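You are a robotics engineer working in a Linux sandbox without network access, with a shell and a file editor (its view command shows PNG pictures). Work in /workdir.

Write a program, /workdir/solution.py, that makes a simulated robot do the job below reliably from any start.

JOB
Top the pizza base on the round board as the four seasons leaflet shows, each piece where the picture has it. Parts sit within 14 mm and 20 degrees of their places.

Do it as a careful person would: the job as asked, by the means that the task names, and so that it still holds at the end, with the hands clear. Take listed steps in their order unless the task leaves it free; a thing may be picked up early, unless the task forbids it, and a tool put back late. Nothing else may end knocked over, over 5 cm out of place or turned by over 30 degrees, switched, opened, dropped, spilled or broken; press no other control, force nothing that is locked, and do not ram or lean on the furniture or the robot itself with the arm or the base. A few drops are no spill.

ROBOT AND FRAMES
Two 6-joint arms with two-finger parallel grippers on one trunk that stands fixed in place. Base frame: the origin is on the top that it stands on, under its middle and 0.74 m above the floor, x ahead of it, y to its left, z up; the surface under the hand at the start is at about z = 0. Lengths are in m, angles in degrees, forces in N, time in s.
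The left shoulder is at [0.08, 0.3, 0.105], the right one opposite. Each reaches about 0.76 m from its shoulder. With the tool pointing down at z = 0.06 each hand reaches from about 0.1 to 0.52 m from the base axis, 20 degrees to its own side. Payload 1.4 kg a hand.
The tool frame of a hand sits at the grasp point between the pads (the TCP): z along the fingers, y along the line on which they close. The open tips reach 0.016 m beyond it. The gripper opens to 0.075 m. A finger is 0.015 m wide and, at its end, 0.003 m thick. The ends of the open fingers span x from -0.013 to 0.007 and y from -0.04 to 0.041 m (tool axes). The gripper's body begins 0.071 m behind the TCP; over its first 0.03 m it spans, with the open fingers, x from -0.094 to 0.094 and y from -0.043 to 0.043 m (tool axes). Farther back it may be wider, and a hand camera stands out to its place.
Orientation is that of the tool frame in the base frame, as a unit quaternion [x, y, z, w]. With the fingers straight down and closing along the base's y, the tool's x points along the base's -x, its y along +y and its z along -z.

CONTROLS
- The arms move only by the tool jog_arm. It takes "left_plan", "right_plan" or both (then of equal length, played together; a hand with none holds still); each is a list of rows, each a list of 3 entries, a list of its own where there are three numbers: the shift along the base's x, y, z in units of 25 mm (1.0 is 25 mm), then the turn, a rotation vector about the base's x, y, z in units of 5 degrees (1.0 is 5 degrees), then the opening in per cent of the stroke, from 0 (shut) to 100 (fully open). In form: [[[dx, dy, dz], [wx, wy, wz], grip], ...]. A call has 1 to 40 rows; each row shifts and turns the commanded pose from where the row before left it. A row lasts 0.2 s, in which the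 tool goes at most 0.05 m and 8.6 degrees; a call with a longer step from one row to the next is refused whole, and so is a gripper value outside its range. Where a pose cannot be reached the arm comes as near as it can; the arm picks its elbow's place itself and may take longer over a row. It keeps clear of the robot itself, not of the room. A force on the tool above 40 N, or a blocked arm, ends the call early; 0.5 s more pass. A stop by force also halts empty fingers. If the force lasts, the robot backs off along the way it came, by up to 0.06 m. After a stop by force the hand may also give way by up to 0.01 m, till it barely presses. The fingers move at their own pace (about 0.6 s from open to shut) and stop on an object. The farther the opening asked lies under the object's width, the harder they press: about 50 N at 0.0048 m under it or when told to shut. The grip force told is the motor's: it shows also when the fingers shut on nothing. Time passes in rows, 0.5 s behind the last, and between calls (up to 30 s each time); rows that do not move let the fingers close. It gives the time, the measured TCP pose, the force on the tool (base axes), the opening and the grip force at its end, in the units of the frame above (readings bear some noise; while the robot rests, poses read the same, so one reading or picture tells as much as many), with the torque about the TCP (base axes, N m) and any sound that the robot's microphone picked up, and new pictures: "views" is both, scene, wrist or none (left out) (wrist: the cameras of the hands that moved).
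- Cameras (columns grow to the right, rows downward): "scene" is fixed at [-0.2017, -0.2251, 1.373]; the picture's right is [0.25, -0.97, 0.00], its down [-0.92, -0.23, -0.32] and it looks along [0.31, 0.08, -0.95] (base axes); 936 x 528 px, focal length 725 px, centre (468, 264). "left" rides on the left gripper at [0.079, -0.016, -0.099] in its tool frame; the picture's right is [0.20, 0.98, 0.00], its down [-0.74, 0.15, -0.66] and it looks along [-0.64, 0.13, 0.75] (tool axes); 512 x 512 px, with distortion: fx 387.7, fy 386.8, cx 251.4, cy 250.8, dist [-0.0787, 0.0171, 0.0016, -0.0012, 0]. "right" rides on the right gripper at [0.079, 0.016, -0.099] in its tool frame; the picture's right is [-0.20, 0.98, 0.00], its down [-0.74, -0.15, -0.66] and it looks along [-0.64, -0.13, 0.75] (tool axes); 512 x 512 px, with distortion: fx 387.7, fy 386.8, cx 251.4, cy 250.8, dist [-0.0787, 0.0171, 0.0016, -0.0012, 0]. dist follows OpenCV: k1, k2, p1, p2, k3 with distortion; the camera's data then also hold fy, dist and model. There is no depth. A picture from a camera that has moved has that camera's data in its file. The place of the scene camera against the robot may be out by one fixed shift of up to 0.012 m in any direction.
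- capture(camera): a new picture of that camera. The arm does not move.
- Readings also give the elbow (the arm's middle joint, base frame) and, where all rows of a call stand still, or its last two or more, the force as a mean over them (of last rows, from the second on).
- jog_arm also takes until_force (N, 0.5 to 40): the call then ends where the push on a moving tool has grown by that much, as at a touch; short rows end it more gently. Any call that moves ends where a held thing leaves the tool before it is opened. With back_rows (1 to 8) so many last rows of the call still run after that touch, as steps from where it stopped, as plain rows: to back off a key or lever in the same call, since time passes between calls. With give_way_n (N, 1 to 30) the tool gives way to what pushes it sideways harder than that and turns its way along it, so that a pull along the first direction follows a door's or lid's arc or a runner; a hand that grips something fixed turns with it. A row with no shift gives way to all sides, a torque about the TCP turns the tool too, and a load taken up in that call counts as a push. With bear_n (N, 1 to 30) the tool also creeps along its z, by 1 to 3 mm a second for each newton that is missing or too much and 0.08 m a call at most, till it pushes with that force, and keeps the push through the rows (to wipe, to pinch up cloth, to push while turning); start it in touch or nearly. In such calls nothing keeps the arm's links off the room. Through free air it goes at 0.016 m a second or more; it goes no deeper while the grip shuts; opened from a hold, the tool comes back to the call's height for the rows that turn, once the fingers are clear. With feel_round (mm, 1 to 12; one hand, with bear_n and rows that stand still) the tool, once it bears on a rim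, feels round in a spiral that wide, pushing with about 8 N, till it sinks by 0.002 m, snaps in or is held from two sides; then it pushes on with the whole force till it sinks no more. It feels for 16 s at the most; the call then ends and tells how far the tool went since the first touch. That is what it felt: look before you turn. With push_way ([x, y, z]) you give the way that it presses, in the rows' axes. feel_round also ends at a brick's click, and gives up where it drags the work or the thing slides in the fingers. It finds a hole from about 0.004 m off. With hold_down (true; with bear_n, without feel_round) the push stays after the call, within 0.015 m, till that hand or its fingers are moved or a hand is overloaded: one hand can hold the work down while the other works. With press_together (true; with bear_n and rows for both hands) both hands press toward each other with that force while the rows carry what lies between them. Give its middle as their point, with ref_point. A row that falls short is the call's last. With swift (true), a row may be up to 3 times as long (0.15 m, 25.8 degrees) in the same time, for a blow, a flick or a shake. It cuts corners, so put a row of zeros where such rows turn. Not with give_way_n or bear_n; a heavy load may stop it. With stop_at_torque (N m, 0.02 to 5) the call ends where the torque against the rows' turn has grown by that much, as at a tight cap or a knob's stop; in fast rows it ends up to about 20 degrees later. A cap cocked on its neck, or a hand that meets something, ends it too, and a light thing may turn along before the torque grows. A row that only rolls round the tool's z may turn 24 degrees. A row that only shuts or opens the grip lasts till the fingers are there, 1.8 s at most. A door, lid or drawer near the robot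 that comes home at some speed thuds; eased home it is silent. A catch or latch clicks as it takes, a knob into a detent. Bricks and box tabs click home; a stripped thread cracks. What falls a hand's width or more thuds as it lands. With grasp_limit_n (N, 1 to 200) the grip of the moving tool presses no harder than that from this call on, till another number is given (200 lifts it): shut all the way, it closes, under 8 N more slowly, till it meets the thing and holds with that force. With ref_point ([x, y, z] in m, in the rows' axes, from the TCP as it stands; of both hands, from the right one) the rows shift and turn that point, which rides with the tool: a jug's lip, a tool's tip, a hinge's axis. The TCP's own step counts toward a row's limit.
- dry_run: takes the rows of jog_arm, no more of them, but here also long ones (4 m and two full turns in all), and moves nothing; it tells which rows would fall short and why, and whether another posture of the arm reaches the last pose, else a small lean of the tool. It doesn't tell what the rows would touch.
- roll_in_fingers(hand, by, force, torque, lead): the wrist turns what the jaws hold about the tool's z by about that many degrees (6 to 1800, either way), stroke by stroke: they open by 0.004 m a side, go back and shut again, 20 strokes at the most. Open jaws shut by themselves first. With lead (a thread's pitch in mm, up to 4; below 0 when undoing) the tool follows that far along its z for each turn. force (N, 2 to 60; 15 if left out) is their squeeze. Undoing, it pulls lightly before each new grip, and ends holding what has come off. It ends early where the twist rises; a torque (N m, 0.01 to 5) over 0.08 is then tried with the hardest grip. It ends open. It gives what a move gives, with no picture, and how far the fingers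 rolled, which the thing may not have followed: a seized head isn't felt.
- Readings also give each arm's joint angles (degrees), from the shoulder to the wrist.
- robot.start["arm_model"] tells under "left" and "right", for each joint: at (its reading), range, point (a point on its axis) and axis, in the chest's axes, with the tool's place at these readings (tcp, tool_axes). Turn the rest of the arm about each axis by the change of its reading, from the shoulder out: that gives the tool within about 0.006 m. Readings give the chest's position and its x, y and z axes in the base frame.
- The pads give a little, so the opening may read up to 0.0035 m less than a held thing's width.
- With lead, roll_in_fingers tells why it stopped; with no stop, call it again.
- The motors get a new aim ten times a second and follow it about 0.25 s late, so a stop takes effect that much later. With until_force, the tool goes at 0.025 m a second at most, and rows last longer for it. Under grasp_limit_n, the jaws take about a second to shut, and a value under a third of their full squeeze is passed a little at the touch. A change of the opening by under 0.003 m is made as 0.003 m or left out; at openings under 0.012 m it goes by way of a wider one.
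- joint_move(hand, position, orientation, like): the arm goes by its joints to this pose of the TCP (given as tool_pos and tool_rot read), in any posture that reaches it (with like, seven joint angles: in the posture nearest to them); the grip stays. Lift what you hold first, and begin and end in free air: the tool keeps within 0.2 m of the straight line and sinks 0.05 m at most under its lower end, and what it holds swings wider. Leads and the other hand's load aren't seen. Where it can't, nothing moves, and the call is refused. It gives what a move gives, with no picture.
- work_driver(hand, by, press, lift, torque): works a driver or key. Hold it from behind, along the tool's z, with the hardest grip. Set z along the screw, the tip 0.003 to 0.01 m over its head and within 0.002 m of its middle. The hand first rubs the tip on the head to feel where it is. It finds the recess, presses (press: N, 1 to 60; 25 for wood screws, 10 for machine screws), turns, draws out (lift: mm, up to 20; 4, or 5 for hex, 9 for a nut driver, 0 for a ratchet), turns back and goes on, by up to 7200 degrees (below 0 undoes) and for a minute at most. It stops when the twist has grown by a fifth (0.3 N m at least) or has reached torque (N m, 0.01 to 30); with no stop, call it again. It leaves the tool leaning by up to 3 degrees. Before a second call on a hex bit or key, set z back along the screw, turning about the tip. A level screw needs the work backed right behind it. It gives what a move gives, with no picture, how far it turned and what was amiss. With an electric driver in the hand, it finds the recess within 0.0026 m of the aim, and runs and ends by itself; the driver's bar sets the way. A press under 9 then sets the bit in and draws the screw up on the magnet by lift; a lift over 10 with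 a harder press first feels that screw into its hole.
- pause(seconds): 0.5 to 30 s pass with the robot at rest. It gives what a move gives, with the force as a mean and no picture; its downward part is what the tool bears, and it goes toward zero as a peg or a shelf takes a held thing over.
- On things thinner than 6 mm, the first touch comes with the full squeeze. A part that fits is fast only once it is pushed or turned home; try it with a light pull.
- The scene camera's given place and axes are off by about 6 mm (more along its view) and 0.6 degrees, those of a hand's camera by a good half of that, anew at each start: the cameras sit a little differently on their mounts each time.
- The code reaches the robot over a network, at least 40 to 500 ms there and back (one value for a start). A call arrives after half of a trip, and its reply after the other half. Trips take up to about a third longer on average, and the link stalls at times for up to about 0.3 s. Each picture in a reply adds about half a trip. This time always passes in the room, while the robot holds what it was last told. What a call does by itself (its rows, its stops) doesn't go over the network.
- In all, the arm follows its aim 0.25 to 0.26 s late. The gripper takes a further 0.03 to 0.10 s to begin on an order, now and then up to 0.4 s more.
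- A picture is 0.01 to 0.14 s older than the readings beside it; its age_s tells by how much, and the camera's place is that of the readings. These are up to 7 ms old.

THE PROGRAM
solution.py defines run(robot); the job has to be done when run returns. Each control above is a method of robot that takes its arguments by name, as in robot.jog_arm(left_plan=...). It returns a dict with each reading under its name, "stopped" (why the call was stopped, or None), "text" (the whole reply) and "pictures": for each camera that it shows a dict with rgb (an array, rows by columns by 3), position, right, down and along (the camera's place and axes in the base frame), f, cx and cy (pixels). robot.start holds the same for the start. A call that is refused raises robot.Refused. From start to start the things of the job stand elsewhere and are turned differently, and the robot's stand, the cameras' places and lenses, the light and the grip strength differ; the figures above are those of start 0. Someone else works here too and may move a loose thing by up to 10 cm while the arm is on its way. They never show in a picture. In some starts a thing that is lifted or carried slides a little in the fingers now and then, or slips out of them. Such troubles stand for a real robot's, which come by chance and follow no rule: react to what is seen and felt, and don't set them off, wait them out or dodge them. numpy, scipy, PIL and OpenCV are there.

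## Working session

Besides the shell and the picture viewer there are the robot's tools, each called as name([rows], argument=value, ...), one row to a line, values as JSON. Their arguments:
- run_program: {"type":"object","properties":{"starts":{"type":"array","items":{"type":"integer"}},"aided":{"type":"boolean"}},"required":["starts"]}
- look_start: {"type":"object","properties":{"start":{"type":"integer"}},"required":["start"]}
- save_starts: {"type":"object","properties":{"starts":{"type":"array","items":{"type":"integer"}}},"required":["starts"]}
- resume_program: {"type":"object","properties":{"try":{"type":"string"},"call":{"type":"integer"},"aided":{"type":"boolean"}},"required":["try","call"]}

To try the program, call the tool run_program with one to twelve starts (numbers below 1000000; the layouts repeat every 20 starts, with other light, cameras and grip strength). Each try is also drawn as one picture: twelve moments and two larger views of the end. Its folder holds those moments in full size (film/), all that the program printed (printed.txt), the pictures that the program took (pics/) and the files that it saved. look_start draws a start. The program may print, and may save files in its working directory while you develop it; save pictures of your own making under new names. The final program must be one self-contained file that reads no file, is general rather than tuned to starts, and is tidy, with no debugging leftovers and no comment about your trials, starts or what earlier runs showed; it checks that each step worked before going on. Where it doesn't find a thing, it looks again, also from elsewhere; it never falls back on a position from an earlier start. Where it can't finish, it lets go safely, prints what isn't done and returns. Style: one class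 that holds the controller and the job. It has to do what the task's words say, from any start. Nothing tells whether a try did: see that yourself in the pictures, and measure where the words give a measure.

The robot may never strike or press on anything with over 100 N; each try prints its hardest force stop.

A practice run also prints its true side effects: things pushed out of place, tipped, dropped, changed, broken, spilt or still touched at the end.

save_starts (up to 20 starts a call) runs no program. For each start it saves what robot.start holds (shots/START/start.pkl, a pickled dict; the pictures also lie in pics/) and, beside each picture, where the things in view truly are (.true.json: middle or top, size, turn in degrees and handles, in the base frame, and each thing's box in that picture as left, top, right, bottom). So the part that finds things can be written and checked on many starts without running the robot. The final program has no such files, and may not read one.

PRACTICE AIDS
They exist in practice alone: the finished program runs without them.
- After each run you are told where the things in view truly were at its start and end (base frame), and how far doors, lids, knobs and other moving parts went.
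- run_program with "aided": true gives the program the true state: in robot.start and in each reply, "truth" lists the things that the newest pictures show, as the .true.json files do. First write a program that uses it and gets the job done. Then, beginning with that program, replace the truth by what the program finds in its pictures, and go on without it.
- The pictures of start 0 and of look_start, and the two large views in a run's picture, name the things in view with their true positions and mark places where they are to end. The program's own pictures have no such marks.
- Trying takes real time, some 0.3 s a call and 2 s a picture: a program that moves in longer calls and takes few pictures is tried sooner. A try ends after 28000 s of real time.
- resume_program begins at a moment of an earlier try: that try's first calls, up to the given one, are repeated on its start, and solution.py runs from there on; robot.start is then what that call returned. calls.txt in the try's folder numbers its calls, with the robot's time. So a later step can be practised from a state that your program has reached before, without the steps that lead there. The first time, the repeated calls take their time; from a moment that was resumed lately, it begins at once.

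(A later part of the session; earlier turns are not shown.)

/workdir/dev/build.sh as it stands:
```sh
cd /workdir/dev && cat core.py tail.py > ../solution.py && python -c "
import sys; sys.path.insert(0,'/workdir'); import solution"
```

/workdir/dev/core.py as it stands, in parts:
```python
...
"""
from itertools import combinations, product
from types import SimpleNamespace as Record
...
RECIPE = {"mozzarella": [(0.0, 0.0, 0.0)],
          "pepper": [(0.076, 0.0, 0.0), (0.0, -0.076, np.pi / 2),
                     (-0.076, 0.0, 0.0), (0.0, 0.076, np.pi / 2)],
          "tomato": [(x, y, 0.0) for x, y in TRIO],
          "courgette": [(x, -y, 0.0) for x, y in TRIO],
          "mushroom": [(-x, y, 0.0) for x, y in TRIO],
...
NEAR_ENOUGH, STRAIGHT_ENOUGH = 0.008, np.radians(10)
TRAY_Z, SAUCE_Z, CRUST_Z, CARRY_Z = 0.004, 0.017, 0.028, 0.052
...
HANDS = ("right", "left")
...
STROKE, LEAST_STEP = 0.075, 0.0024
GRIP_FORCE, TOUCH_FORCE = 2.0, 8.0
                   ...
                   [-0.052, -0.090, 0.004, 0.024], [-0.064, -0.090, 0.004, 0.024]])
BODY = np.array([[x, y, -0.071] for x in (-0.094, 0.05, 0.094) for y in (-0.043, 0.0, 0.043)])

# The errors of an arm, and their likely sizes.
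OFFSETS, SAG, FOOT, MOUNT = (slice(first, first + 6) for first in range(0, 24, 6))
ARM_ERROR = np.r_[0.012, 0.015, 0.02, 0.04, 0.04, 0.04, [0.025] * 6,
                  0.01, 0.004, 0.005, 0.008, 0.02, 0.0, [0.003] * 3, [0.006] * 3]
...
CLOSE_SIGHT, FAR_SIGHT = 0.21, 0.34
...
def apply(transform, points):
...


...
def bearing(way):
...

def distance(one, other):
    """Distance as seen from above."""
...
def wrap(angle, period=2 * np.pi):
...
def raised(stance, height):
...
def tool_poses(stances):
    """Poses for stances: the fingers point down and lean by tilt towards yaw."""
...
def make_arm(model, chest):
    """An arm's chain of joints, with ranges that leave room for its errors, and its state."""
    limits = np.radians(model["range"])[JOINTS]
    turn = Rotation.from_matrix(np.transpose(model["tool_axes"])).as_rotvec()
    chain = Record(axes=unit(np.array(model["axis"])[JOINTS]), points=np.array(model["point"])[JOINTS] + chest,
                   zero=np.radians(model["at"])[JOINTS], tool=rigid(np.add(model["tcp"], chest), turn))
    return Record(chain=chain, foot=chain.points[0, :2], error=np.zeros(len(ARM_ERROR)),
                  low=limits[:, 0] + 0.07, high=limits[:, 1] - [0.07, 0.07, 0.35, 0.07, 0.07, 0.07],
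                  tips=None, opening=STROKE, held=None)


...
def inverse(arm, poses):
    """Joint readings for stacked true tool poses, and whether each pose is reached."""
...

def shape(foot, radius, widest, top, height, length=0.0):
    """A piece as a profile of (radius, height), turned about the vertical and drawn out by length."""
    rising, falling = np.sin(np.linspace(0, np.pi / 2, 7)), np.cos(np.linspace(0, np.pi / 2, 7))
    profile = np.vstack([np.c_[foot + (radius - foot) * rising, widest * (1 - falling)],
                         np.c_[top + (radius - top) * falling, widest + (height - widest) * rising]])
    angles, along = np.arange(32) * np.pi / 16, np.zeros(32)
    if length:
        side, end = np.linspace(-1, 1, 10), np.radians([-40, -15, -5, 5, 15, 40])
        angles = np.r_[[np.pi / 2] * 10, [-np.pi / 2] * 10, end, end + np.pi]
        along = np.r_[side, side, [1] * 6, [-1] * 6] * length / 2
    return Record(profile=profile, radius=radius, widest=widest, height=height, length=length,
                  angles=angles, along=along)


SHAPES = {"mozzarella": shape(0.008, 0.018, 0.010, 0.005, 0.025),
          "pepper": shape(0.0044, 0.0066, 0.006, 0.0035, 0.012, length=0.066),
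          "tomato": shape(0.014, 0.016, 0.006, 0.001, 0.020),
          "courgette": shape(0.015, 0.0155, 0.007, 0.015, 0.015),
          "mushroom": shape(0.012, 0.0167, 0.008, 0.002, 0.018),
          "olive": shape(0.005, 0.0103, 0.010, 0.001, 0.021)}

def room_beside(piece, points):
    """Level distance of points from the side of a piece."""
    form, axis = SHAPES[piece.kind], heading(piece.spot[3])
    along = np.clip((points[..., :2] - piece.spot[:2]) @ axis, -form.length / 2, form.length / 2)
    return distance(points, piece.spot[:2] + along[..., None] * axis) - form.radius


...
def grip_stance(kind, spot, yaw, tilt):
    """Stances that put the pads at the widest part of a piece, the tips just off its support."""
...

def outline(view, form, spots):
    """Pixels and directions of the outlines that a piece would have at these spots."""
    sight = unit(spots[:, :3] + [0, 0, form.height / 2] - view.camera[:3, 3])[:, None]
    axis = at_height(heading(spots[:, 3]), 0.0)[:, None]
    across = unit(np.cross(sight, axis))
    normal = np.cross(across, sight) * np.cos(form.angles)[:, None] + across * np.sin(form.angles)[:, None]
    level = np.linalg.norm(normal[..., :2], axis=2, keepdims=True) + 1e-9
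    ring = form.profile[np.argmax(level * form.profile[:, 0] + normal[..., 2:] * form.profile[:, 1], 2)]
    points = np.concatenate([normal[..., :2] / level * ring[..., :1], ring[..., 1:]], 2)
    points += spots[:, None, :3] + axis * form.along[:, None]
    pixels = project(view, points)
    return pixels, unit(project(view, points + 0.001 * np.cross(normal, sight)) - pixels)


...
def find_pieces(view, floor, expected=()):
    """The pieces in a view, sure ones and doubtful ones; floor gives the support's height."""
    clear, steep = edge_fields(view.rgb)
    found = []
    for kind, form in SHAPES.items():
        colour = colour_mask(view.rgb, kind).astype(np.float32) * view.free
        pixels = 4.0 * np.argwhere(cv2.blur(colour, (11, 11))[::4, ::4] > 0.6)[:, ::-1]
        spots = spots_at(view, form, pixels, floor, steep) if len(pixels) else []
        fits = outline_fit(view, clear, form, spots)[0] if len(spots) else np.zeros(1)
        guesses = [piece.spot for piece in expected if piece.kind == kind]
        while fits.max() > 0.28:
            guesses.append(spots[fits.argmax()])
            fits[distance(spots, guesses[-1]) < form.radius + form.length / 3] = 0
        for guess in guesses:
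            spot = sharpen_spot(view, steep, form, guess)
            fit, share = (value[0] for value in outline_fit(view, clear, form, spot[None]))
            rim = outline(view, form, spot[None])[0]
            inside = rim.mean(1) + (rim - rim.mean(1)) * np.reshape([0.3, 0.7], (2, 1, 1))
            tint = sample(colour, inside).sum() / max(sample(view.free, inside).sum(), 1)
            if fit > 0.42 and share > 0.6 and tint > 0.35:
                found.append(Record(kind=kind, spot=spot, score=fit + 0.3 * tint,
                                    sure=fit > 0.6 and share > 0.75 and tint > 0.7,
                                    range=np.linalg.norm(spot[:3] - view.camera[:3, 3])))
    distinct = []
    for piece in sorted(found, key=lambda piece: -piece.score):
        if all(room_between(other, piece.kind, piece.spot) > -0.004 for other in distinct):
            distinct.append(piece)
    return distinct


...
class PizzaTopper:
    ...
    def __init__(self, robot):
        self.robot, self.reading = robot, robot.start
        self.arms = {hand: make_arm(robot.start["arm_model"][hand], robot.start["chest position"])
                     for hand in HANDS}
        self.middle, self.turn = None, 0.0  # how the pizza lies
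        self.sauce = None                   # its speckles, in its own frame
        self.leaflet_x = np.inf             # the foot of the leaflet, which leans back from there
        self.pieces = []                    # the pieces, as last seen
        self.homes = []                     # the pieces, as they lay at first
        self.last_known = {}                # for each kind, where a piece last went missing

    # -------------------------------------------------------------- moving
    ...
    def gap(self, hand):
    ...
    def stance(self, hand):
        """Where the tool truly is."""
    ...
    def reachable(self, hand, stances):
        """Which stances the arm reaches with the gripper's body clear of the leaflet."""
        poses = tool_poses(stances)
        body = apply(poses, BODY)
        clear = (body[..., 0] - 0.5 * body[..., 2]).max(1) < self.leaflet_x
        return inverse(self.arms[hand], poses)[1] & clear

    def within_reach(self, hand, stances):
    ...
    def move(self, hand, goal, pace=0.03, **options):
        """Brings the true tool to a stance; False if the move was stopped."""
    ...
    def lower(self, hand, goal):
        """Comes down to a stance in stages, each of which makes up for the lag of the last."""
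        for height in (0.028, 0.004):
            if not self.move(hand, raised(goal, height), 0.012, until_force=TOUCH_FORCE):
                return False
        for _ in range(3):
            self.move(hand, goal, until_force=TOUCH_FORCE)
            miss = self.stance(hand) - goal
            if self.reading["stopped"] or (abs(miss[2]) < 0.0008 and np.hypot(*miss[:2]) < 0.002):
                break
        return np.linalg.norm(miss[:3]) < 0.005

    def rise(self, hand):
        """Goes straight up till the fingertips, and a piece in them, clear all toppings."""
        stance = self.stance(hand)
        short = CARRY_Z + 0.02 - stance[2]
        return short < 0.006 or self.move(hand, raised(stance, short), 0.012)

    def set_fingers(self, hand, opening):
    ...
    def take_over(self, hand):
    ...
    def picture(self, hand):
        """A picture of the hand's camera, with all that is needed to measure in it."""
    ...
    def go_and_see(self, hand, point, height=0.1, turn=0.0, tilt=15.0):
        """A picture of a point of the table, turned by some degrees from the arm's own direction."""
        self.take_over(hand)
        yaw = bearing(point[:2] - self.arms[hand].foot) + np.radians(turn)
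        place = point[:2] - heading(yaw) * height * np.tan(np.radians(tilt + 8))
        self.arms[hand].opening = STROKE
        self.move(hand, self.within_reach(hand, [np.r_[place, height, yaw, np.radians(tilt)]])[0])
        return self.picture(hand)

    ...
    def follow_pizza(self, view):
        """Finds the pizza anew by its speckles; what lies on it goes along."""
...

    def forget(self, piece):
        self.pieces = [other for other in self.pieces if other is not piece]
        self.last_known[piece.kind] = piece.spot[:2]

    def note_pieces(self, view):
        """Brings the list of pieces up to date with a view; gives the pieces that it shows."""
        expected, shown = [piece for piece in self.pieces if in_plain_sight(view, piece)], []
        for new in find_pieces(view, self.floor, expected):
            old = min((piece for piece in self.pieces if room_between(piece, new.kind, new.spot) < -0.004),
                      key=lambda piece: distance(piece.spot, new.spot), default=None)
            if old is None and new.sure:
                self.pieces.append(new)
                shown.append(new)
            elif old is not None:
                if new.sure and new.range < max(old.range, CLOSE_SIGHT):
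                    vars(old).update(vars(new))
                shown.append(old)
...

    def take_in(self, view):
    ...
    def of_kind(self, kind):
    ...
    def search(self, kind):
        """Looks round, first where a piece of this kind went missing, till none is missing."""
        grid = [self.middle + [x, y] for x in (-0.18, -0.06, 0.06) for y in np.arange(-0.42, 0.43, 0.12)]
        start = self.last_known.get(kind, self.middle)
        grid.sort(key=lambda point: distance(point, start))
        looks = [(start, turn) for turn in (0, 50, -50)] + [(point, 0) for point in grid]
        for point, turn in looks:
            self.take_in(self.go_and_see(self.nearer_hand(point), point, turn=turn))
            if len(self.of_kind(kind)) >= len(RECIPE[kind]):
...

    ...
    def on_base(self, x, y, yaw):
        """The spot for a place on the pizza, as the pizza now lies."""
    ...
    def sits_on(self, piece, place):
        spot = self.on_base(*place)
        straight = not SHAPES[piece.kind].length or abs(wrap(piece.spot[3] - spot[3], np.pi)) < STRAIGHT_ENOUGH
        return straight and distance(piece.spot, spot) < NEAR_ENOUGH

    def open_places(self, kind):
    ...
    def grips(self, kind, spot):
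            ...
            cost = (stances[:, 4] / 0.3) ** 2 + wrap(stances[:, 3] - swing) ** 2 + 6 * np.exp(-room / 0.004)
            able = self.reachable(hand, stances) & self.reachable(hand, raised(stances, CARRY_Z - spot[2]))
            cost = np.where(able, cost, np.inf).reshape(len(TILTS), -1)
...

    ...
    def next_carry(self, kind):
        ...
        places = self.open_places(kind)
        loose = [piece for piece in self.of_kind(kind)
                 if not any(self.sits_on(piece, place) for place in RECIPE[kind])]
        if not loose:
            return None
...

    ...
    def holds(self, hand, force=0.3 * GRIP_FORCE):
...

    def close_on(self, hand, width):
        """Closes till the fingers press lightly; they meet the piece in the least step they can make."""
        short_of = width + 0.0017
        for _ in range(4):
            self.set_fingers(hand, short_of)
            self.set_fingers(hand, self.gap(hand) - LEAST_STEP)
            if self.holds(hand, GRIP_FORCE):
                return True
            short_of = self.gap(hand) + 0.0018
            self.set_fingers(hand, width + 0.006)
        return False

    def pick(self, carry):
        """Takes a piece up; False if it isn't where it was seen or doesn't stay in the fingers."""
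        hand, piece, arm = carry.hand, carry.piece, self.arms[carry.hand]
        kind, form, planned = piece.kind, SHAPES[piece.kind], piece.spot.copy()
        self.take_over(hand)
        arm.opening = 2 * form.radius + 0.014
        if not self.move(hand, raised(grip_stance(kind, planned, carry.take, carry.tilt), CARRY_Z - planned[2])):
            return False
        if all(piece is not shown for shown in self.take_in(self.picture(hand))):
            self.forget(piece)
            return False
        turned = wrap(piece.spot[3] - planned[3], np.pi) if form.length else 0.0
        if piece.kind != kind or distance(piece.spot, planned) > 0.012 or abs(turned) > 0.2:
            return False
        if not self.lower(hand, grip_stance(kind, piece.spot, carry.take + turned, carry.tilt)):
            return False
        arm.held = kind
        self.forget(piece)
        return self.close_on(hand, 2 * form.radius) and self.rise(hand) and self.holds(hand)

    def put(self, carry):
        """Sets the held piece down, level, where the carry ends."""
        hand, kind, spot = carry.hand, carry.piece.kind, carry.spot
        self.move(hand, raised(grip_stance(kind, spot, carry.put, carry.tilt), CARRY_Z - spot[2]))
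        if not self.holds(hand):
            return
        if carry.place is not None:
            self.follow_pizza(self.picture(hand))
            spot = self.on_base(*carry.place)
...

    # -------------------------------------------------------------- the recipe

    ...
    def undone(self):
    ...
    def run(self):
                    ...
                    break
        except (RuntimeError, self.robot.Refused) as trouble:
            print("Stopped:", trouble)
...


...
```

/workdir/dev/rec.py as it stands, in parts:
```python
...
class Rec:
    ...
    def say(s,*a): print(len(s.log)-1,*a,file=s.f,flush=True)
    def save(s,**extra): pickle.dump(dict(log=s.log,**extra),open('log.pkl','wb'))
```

```bash
cd /workdir/dev; python - <<'E'
s=open('core.py').read()
def rep(a,b,n=1):
    global s
    assert s.count(a)==n,(a,s.count(a));s=s.replace(a,b)
# self clearance
rep('''for y in (-0.043, 0.0, 0.043)])
''','''for y in (-0.043, 0.0, 0.043)])
# The camera and the ends of the fingers' rail, which have to stay this far from the arm's own foot.
BULGES = np.array([[0.094, -0.02, -0.105], [0.094, 0.02, -0.105], [0, -0.06, -0.09], [0, 0.06, -0.09]])
FOOT_ROOM = 0.08
''')
rep('''        """Which stances the arm reaches with the gripper's body clear of the leaflet."""
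        poses = tool_poses(stances)
        body = apply(poses, BODY)
        clear = (body[..., 0] - 0.5 * body[..., 2]).max(1) < self.leaflet_x
        return inverse(self.arms[hand], poses)[1] & clear
''','''        """Which stances the arm reaches with the gripper clear of the leaflet and of the arm's foot."""
        arm, poses = self.arms[hand], tool_poses(stances)
        body = apply(poses, BODY)
        clear = (body[..., 0] - 0.5 * body[..., 2]).max(1) < self.leaflet_x
        clear &= distance(apply(poses, BULGES), arm.foot).min(1) > FOOT_ROOM
        return inverse(arm, poses)[1] & clear
''')
rep('''        yaw = bearing(point[:2] - self.arms[hand].foot) + np.radians(turn)
''','''        out = point[:2] - self.arms[hand].foot
        yaw, tilt = bearing(out) + np.radians(turn), min(tilt, np.interp(np.hypot(*out), (0.12, 0.3), (-8, 30)))
''')
rep("tips=None, opening=STROKE, held=None)","tips=None, opening=STROKE, blocked=[])")
# lower
rep('''        """Comes down to a stance in stages, each of which makes up for the lag of the last."""
        for height in (0.028, 0.004):
            if not self.move(hand, raised(goal, height), 0.012, until_force=TOUCH_FORCE):
                return False
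        for _ in range(3):
            self.move(hand, goal, until_force=TOUCH_FORCE)
            miss = self.stance(hand) - goal
            if self.reading["stopped"] or (abs(miss[2]) < 0.0008 and np.hypot(*miss[:2]) < 0.002):
                break
        return np.linalg.norm(miss[:3]) < 0.005
''','''        """Comes down to a stance in stages, each of which makes up for the lag of the last.

        A touch just above the goal ends the descent; one higher up has to show twice.
        """
        touches = 0
        for height in (0.028, 0.004, 0.0, 0.0, 0.0):
            touches += not self.move(hand, raised(goal, height), 0.012, until_force=TOUCH_FORCE)
            miss = self.stance(hand) - goal
            there = abs(miss[2]) < 0.0008 and np.hypot(*miss[:2]) < 0.002
            if there or touches > (miss[2] > 0.004):
                break
        if np.linalg.norm(miss[:3]) > 0.007:
            self.arms[hand].blocked.append(goal)
            return False
        return True
''')
rep('''            able = self.reachable(hand, stances) &''','''            for blocked in arm.blocked:
                cost += 8 * (distance(stances, blocked) < 0.02) * (abs(wrap(stances[:, 3] - blocked[3])) < 0.5)
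            able = self.reachable(hand, stances) &''')
# confirm
rep('''            if fit > 0.42 and share > 0.6 and tint > 0.35:
''','''            if fit + 0.3 * tint > 0.66 and share > 0.6:
''')
# leads
rep('''        self.last_known = {}                # for each kind, where a piece last went missing
''','''        self.leads = []                     # where pieces went missing or were let go, latest first
        self.tries = Counter()              # how often a piece was put on each place
''')
rep("from itertools import","from collections import Counter\nfrom itertools import")
rep('''    def forget(self, piece):
        self.pieces = [other for other in self.pieces if other is not piece]
        self.last_known[piece.kind] = piece.spot[:2]
''','''    def forget(self, piece, lead=True):
        self.pieces = [other for other in self.pieces if other is not piece]
        if lead:
            self.leads.insert(0, piece)
''')
rep('''                if new.sure and new.range < max(old.range, CLOSE_SIGHT):
''','''                same = new.kind == old.kind or not self.is_laid(old)
                if same and new.sure and new.range < max(old.range, CLOSE_SIGHT):
''')
rep('''        grid = [self.middle + [x, y] for x in (-0.18, -0.06, 0.06) for y in np.arange(-0.42, 0.43, 0.12)]
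        start = self.last_known.get(kind, self.middle)
        grid.sort(key=lambda point: distance(point, start))
        looks = [(start, turn) for turn in (0, 50, -50)] + [(point, 0) for point in grid]
        for point, turn in looks:
''','''        leads = [lead.spot[:2] for lead in self.leads if lead.kind == kind
                 and all(distance(lead.spot, piece.spot) > 0.02 for piece in self.of_kind(kind))][:2]
        grid = [self.middle + [x, y] for x in (-0.18, -0.06, 0.06) for y in np.arange(-0.42, 0.43, 0.12)]
        grid.sort(key=lambda point: distance(point, (leads + [self.middle])[0]))
        for point, turn in [*product(leads, (0, 50, -50)), *product(grid, (0,))]:
''')
rep('''        spot = self.on_base(*place)
        straight = not SHAPES[piece.kind].length or abs(wrap(piece.spot[3] - spot[3], np.pi)) < STRAIGHT_ENOUGH
        return straight and distance(piece.spot, spot) < NEAR_ENOUGH
''','''        """Whether a piece is on a place; a little more is allowed where several tries did no better."""
        spot, slack = self.on_base(*place), 1.4 if self.tries[place] > 2 else 1.0
        askew = abs(wrap(piece.spot[3] - spot[3], np.pi)) if SHAPES[piece.kind].length else 0.0
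        return askew < slack * STRAIGHT_ENOUGH and distance(piece.spot, spot) < slack * NEAR_ENOUGH

    def is_laid(self, piece):
        return any(self.sits_on(piece, place) for place in RECIPE[piece.kind])
''')
rep('''        loose = [piece for piece in self.of_kind(kind)
                 if not any(self.sits_on(piece, place) for place in RECIPE[kind])]
''','''        loose = [piece for piece in self.of_kind(kind) if not self.is_laid(piece)]
''')
# handling
a=s.index('    def close_on(');b=s.index('    # -------------------------------------------------------------- the recipe')
s=s[:a]+'''    def close_on(self, hand, width):
        """Closes till the fingers press lightly; they meet the piece in the least step they can make."""
        short_of = width + LEAST_STEP
        for _ in range(3):
            self.set_fingers(hand, short_of)
            self.set_fingers(hand, self.gap(hand) - LEAST_STEP)
            if self.holds(hand, GRIP_FORCE):
                return True
            short_of = self.gap(hand) + 0.0018
            self.set_fingers(hand, width + 0.007)
        return False

    def pick(self, carry):
        """Grips a piece; False if it isn't where it was seen or the fingers don't get hold of it."""
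        hand, piece = carry.hand, carry.piece
        kind, form, planned = piece.kind, SHAPES[piece.kind], piece.spot.copy()
        self.take_over(hand)
        self.arms[hand].opening = form.held + 0.015
        if not self.move(hand, hover_stance(kind, planned, carry.take, carry.tilt)):
            return False
        if all(piece is not shown for shown in self.take_in(self.picture(hand))):
            self.forget(piece)
            return False
        turned = wrap(piece.spot[3] - planned[3], np.pi) if form.length else 0.0
        if piece.kind != kind or distance(piece.spot, planned) > 0.012 or abs(turned) > 0.2:
            return False
        carry.take += turned
        return self.lower(hand, grip_stance(kind, piece.spot, carry.take, carry.tilt)) and self.close_on(hand, form.held)

    def hover(self, hand, goal):
        """Lifts the held piece and takes it to a stance; goes on after a stop unless the piece is lost."""
        for _ in range(3):
            there = self.rise(hand) and self.holds(hand) and self.move(hand, goal)
            if there or not self.holds(hand):
                break
        return there and self.holds(hand)

    def put(self, carry, spot, yaw, place=None):
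        """Sets the held piece down, level, on a spot, or on a place as the pizza then lies."""
        hand, kind = carry.hand, carry.piece.kind
        if not self.hover(hand, hover_stance(kind, spot, yaw, carry.tilt)):
            return False
        if place is not None:
            self.follow_pizza(self.picture(hand))
            spot, yaw = self.on_base(*place), yaw + self.on_base(*place)[3] - spot[3]
            self.tries[place] += 1
        return self.lower(hand, grip_stance(kind, spot, yaw, carry.tilt))

    def let_go(self, hand):
        """Opens the fingers just enough to clear what they hold, and lifts them away."""
        if self.holds(hand):
            self.set_fingers(hand, self.gap(hand) + 0.011)
        self.rise(hand)

    def bring(self, carry):
        """One try at a carry, and a look at what came of it; a piece that won't go down goes back."""
        hand, piece = carry.hand, carry.piece
        if self.pick(carry):
            self.forget(piece, lead=False)
            if not self.put(carry, carry.spot, carry.put, carry.place) and self.holds(hand):
                self.put(carry, piece.spot, carry.take)
            self.leads.insert(0, Record(kind=piece.kind, spot=self.stance(hand)[:4]))
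            self.let_go(hand)
            self.take_in(self.picture(hand))

'''+s[b:]
rep('''def outline(view, form, spots):''','''def hover_stance(kind, spot, yaw, tilt):
    return grip_stance(kind, np.r_[spot[:2], CARRY_Z], yaw, tilt)


def outline(view, form, spots):''')
rep('''def shape(foot, radius, widest, top, height, length=0.0):
    """A piece as a profile of (radius, height), turned about the vertical and drawn out by length."""
''','''def shape(foot, radius, widest, top, height, held, length=0.0):
    """A piece as a profile of (radius, height), turned about the vertical and drawn out by length.

    held is what the fingers read when they hold it lightly.
    """
''')
rep("height=height, length=length,\n                  angles","height=height, length=length, held=held,\n                  angles")
a=s.index('SHAPES = {');b=s.index('def room_beside')
s=s[:a]+'''SHAPES = {"mozzarella": shape(0.008, 0.018, 0.010, 0.005, 0.025, held=0.0351),
          "pepper": shape(0.0044, 0.0066, 0.006, 0.0035, 0.012, held=0.0129, length=0.066),
          "tomato": shape(0.014, 0.016, 0.006, 0.001, 0.020, held=0.0309),
          "courgette": shape(0.015, 0.0155, 0.007, 0.015, 0.015, held=0.0308),
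          "mushroom": shape(0.012, 0.0167, 0.008, 0.002, 0.018, held=0.0317),
          "olive": shape(0.005, 0.0103, 0.010, 0.001, 0.021, held=0.0200)}


'''+s[b:]
rep("except (RuntimeError, self.robot.Refused) as trouble:","except Exception as trouble:")
open('core.py','w').write(s)
E
cat > tail.py <<'E'


# ---- dev only
import sys, time, traceback
sys.path.insert(0,'/workdir/dev')
from rec import Rec
import devcfg
np.set_printoptions(linewidth=200,suppress=True,precision=1)
class Dev(PizzaTopper):
    grip='';drop=False;rng=np.random.default_rng(int(time.time()*1000)%100000)
    def truth(s): return [t for t in s.robot.log[-1][2].get('truth',[])]
    def calibrate(s):
        t=time.process_time();super().calibrate();say=s.robot.say;s.mid0=s.middle.copy();s.dropped=Counter()
        say('cal',s.middle*1e3,len(s.sauce.places),'cpu',round(time.process_time()-t),{k:len(s.of_kind(k)) for k in RECIPE})
        for h in HANDS:
            x=s.arms[h].error;E=[]
            for p in s.pieces:
                for t in s.robot.start.get('truth',[]):
                    if distance(np.array(t['centre']),p.spot)<.025 and (p.spot[1]>s.middle[1])==(h=='left'): E.append((p.spot[:2]-t['centre'][:2])*1e3)
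            say(' ',h,np.degrees(x[OFFSETS]),np.degrees(x[SAG]),x[FOOT]*1e3,x[MOUNT]*1e3,'err',np.mean(E,0) if E else '',np.std(E,0) if E else '')
    def forget(s,p,lead=True):
        if lead and hasattr(s,'mid0'): s.robot.say('  FORGET',p.kind,p.spot[:2]*1e3)
        super().forget(p,lead)
    def search(s,k):
        s.robot.say('  SEARCH',k);r=super().search(k);s.robot.say('  SEARCHED',r);return r
    def pick(s,c):
        r=super().pick(c)
        if not r: s.robot.say('  PICK FAILED',s.gap(c.hand))
        k=c.piece.kind
        if r and s.dropped[k]<devcfg.DROPS.get(k,0) and c.place and distance(c.piece.spot,c.spot)>0.15: s.drop=True;s.dropped[k]+=1
        return r
    def jog(s,h,steps,**o):
        if s.drop and len(steps)>5 and not o and np.abs(steps[:,:2]).sum()>0.1:
            s.drop=False;n=s.rng.integers(1,len(steps)-1);g=100*s.arms[h].opening/STROKE
            rows=[[(x[:3]/0.025).tolist(),(np.degrees(x[3:])/5).tolist(),g+(9 if j>=n else 0)] for j,x in enumerate(steps[:n+2])]
            s.arms[h].opening+=.09*STROKE
            s.reading=s.robot.jog_arm(**{h+'_plan':rows});s.robot.say('  DROP at',s.stance(h)[:3]*1e3);return False
        return super().jog(h,steps,**o)
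    def close_on(s,h,w):
        i=len(s.robot.log);r=super().close_on(h,w);s.grip=f"g{s.gap(h)*1e3:.1f}/{s.reading[h+'_gripper_force']}x{(len(s.robot.log)-i+1)//3}";return r
    def lower(s,h,g):
        r=super().lower(h,g)
        if not r: s.robot.say('  LOWER FAILED',(s.stance(h)-g)*1e3)
        return r
    def bring(s,c):
        i=len(s.robot.log);sp=c.piece.spot.copy();s.grip='';super().bring(c)
        w=s.on_base(*c.place) if c.place else c.spot
        n=[p for p in s.pieces if distance(p.spot,w)<0.025]
        s.robot.say(f'[{i}]',s.grip,c.piece.kind,c.hand,'RELAY' if c.place is None else '',(sp[:2]*1e3).round(),round(c.cost,1),np.degrees([c.tilt,wrap(c.take),wrap(c.put)]).round(),'->',*[f"{p.kind[:4]} {(p.spot-w)[:2]*1e3} {p.score:.2f}" for p in n],*[f"tilt {t['name'][:8]} {t['tilt']} {np.array(t['centre'])*1e3}" for t in s.truth() if t.get('tilt',0)>3])
    def lay(s,k):
        try: super().lay(k)
        except RuntimeError:
            if not devcfg.GO_ON: raise
            s.robot.say('  GAVE UP',k)
        except Exception: s.robot.say(traceback.format_exc());raise
def run(robot):
    r=Rec(robot);J=Dev(r)
    try: J.run()
    except Exception: r.say(traceback.format_exc())
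    r.say('END',J.undone(),J.middle*1e3,round(np.degrees(J.turn),1),len(J.pieces),'cpu',round(time.process_time()))
    r.save(errors={h:J.arms[h].error for h in HANDS},middle=getattr(J,'mid0',J.middle),end=(J.middle,J.turn,[(p.kind,p.spot) for p in J.pieces]))
E
echo "DROPS={};GO_ON=False" > devcfg.py; sh build.sh
```

```text
(no output)
```

run_program(starts=[1,3,6,9], aided=true)

```text
start 1: the program ran to its end; ended at 744 s after 396 calls; force stops 0; side effects: none; picture: runs/019_start1/film.png
truly, at the start (base frame, m): mozzarella ball middle [0.202, -0.347, 0.017], turned -91.0 degrees; yellow pepper strip middle [0.21, 0.373, 0.01], turned -90.0 degrees; yellow pepper strip middle [0.21, 0.257, 0.01], turned -90.0 degrees; yellow pepper strip middle [0.265, 0.373, 0.01], turned -90.0 degrees; yellow pepper strip middle [0.265, 0.257, 0.01], turned -90.0 degrees; tomato half middle [0.425, 0.39, 0.014], turned -90.0 degrees; tomato half middle [0.425, 0.315, 0.014], turned -90.0 degrees; tomato half middle [0.425, 0.24, 0.014], turned -90.0 degrees; courgette round middle [0.394, -0.276, 0.012], turned -91.0 degrees; courgette round middle [0.392, -0.351, 0.012], turned -91.0 degrees; courgette round middle [0.391, -0.426, 0.012], turned -91.0 degrees; mushroom cap middle [0.345, 0.39, 0.013], turned -90.0 degrees; mushroom cap middle [0.345, 0.315, 0.013], turned -90.0 degrees; mushroom cap middle [0.345, 0.24, 0.013], turned -90.0 degrees; black olive middle [0.294, -0.262, 0.015], turned -91.0 degrees; black olive middle [0.293, -0.32, 0.015], turned -91.0 degrees
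truly, at the end (base frame, m): mozzarella ball middle [0.34, -0.002, 0.031], turned 20.0 degrees; yellow pepper strip middle [0.341, -0.076, 0.024], turned 90.0 degrees; yellow pepper strip middle [0.267, -0.001, 0.024], turned 0.0 degrees; yellow pepper strip middle [0.417, -0.002, 0.024], turned 180.0 degrees; yellow pepper strip middle [0.34, 0.074, 0.024], turned -90.0 degrees; tomato half middle [0.384, 0.04, 0.028], turned -158.0 degrees; tomato half middle [0.433, 0.047, 0.028], turned -81.0 degrees; tomato half middle [0.386, 0.093, 0.028], turned 172.0 degrees; courgette round middle [0.388, -0.094, 0.026], turned -3.0 degrees; courgette round middle [0.386, -0.044, 0.026], turned -28.0 degrees; courgette round middle [0.435, -0.046, 0.026], turned -81.0 degrees; mushroom cap middle [0.249, 0.046, 0.027], turned -146.0 degrees; mushroom cap middle [0.299, 0.043, 0.027], turned -140.0 degrees; mushroom cap middle [0.295, 0.094, 0.027], turned -133.0 degrees; black olive middle [0.307, -0.08, 0.029], turned -90.0 degrees; black olive middle [0.263, -0.08, 0.029], turned -23.0 degrees
The pizza is topped.

start 3: the program ran to its end; ended at 399 s after 212 calls; force stops 0; side effects: none; picture: runs/019_start3/film.png
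truly, at the start (base frame, m): mozzarella ball middle [0.2, -0.363, 0.017], turned -87.0 degrees; yellow pepper strip middle [0.21, 0.373, 0.01], turned -90.0 degrees; yellow pepper strip middle [0.21, 0.257, 0.01], turned -90.0 degrees; yellow pepper strip middle [0.265, 0.373, 0.01], turned -90.0 degrees; yellow pepper strip middle [0.265, 0.257, 0.01], turned -90.0 degrees; tomato half middle [0.425, 0.39, 0.014], turned -90.0 degrees; tomato half middle [0.425, 0.315, 0.014], turned -90.0 degrees; tomato half middle [0.425, 0.24, 0.014], turned -90.0 degrees; courgette round middle [0.387, -0.279, 0.012], turned -87.0 degrees; courgette round middle [0.39, -0.354, 0.012], turned -87.0 degrees; courgette round middle [0.393, -0.429, 0.012], turned -87.0 degrees; mushroom cap middle [0.345, 0.39, 0.013], turned -90.0 degrees; mushroom cap middle [0.345, 0.315, 0.013], turned -90.0 degrees; mushroom cap middle [0.345, 0.24, 0.013], turned -90.0 degrees; black olive middle [0.286, -0.272, 0.015], turned -87.0 degrees; black olive middle [0.289, -0.33, 0.015], turned -87.0 degrees
truly, at the end (base frame, m): mozzarella ball middle [0.341, -0.001, 0.031], turned -62.0 degrees; yellow pepper strip middle [0.21, 0.373, 0.01], turned -90.0 degrees; yellow pepper strip middle [0.42, -0.001, 0.024], turned 0.0 degrees; yellow pepper strip middle [0.266, 0.001, 0.024], turned 180.0 degrees; yellow pepper strip middle [0.34, 0.076, 0.024], turned -90.0 degrees; tomato half middle [0.425, 0.39, 0.014], turned -90.0 degrees; courgette round middle [0.387, -0.279, 0.012], turned -87.0 degrees; courgette round middle [0.39, -0.354, 0.012], turned -87.0 degrees; courgette round middle [0.393, -0.429, 0.012], turned -87.0 degrees; mushroom cap middle [0.345, 0.39, 0.013],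 turned -90.0 degrees; mushroom cap middle [0.345, 0.24, 0.013], turned -90.0 degrees; black olive middle [0.286, -0.272, 0.015], turned -87.0 degrees; black olive middle [0.289, -0.33, 0.015], turned -87.0 degrees; black olive middle [0.291, -0.388, 0.015], turned -87.0 degrees; black olive middle [0.294, -0.446, 0.015], turned -87.0 degrees; topping tray middle [0.3, -0.358, 0.007], turned -87.0 degrees
Stopped: no way was found to lay all of the pepper
Not done: pepper, tomato, courgette, mushroom, olive

start 6: the program ran to its end; ended at 585 s after 367 calls; force stops 1, the hardest at 74 N; side effects: seasons base broken; picture: runs/019_start6/film.png
truly, at the start (base frame, m): mozzarella ball middle [0.205, -0.326, 0.017], turned -93.0 degrees; yellow pepper strip middle [0.21, 0.373, 0.01], turned -90.0 degrees; yellow pepper strip middle [0.21, 0.257, 0.01], turned -90.0 degrees; yellow pepper strip middle [0.265, 0.373, 0.01], turned -90.0 degrees; yellow pepper strip middle [0.265, 0.257, 0.01], turned -90.0 degrees; tomato half middle [0.425, 0.39, 0.014], turned -90.0 degrees; tomato half middle [0.425, 0.315, 0.014], turned -90.0 degrees; tomato half middle [0.425, 0.24, 0.014], turned -90.0 degrees; courgette round middle [0.399, -0.26, 0.012], turned -93.0 degrees; courgette round middle [0.395, -0.335, 0.012], turned -93.0 degrees; courgette round middle [0.391, -0.41, 0.012], turned -93.0 degrees; mushroom cap middle [0.345, 0.39, 0.013], turned -90.0 degrees; mushroom cap middle [0.345, 0.315, 0.013], turned -90.0 degrees; mushroom cap middle [0.345, 0.24, 0.013], turned -90.0 degrees; black olive middle [0.299, -0.243, 0.015], turned -93.0 degrees; black olive middle [0.296, -0.301, 0.015], turned -93.0 degrees
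truly, at the end (base frame, m): mozzarella ball middle [0.343, -0.001, 0.028], turned -94.0 degrees; yellow pepper strip middle [0.423, -0.003, 0.021], turned 179.0 degrees; yellow pepper strip middle [0.347, 0.076, 0.021], turned -91.0 degrees; tomato half middle [0.387, 0.043, 0.025], turned -144.0 degrees; tomato half middle [0.441, 0.045, 0.022], turned -83.0 degrees; tomato half middle [0.394, 0.095, 0.025], turned -176.0 degrees; courgette round middle [0.39, -0.097, 0.022], turned -6.0 degrees; courgette round middle [0.436, -0.049, 0.02], turned -97.0 degrees; courgette round middle [0.388, -0.044, 0.023], turned -19.0 degrees; mushroom cap middle [0.345, 0.39, 0.013], turned -90.0 degrees; mushroom cap middle [0.345, 0.315, 0.013], turned -90.0 degrees; mushroom cap middle [0.345, 0.24, 0.013], turned -90.0 degrees; black olive middle [0.299, -0.243, 0.015], turned -93.0 degrees; black olive middle [0.296, -0.301, 0.015], turned -93.0 degrees; black olive middle [0.293, -0.359, 0.015], turned -93.0 degrees; black olive middle [0.291, -0.417, 0.015], turned -93.0 degrees
Stopped: no way was found to lay all of the courgette
Not done: courgette, mushroom, olive

start 9: the program ran to its end; ended at 661 s after 389 calls; force stops 0; side effects: none; picture: runs/019_start9/film.png
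truly, at the start (base frame, m): mozzarella ball middle [0.208, -0.447, 0.017], turned -94.0 degrees; yellow pepper strip middle [0.21, 0.273, 0.01], turned -90.0 degrees; yellow pepper strip middle [0.21, 0.157, 0.01], turned -90.0 degrees; yellow pepper strip middle [0.265, 0.273, 0.01], turned -90.0 degrees; yellow pepper strip middle [0.265, 0.157, 0.01], turned -90.0 degrees; tomato half middle [0.425, 0.29, 0.014], turned -90.0 degrees; tomato half middle [0.425, 0.215, 0.014], turned -90.0 degrees; tomato half middle [0.425, 0.14, 0.014], turned -90.0 degrees; courgette round middle [0.403, -0.387, 0.012], turned -94.0 degrees; courgette round middle [0.397, -0.462, 0.012], turned -94.0 degrees; courgette round middle [0.392, -0.536, 0.012], turned -94.0 degrees; mushroom cap middle [0.345, 0.29, 0.013], turned -90.0 degrees; mushroom cap middle [0.345, 0.215, 0.013], turned -90.0 degrees; mushroom cap middle [0.345, 0.14, 0.013], turned -90.0 degrees; black olive middle [0.304, -0.367, 0.015], turned -94.0 degrees; black olive middle [0.3, -0.425, 0.015], turned -94.0 degrees
truly, at the end (base frame, m): mozzarella ball middle [0.341, -0.1, 0.031], turned -15.0 degrees; yellow pepper strip middle [0.265, -0.098, 0.024], turned 0.0 degrees; yellow pepper strip middle [0.34, -0.177, 0.024], turned -90.0 degrees; yellow pepper strip middle [0.342, -0.023, 0.024], turned -90.0 degrees; yellow pepper strip middle [0.416, -0.099, 0.024], turned 180.0 degrees; tomato half middle [0.385, -0.058, 0.028], turned -136.0 degrees; tomato half middle [0.435, -0.053, 0.028], turned -90.0 degrees; tomato half middle [0.387, -0.007, 0.028], turned -170.0 degrees; courgette round middle [0.388, -0.192, 0.026], turned -123.0 degrees; courgette round middle [0.436, -0.145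, 0.026], turned -92.0 degrees; courgette round middle [0.386, -0.14, 0.026], turned -18.0 degrees; mushroom cap middle [0.248, -0.053, 0.027], turned -106.0 degrees; mushroom cap middle [0.299, -0.057, 0.027], turned -130.0 degrees; mushroom cap middle [0.295, -0.005, 0.027], turned -113.0 degrees; black olive middle [0.305, -0.177, 0.029], turned -69.0 degrees; black olive middle [0.264, -0.177, 0.029], turned -38.0 degrees
The pizza is topped.
```

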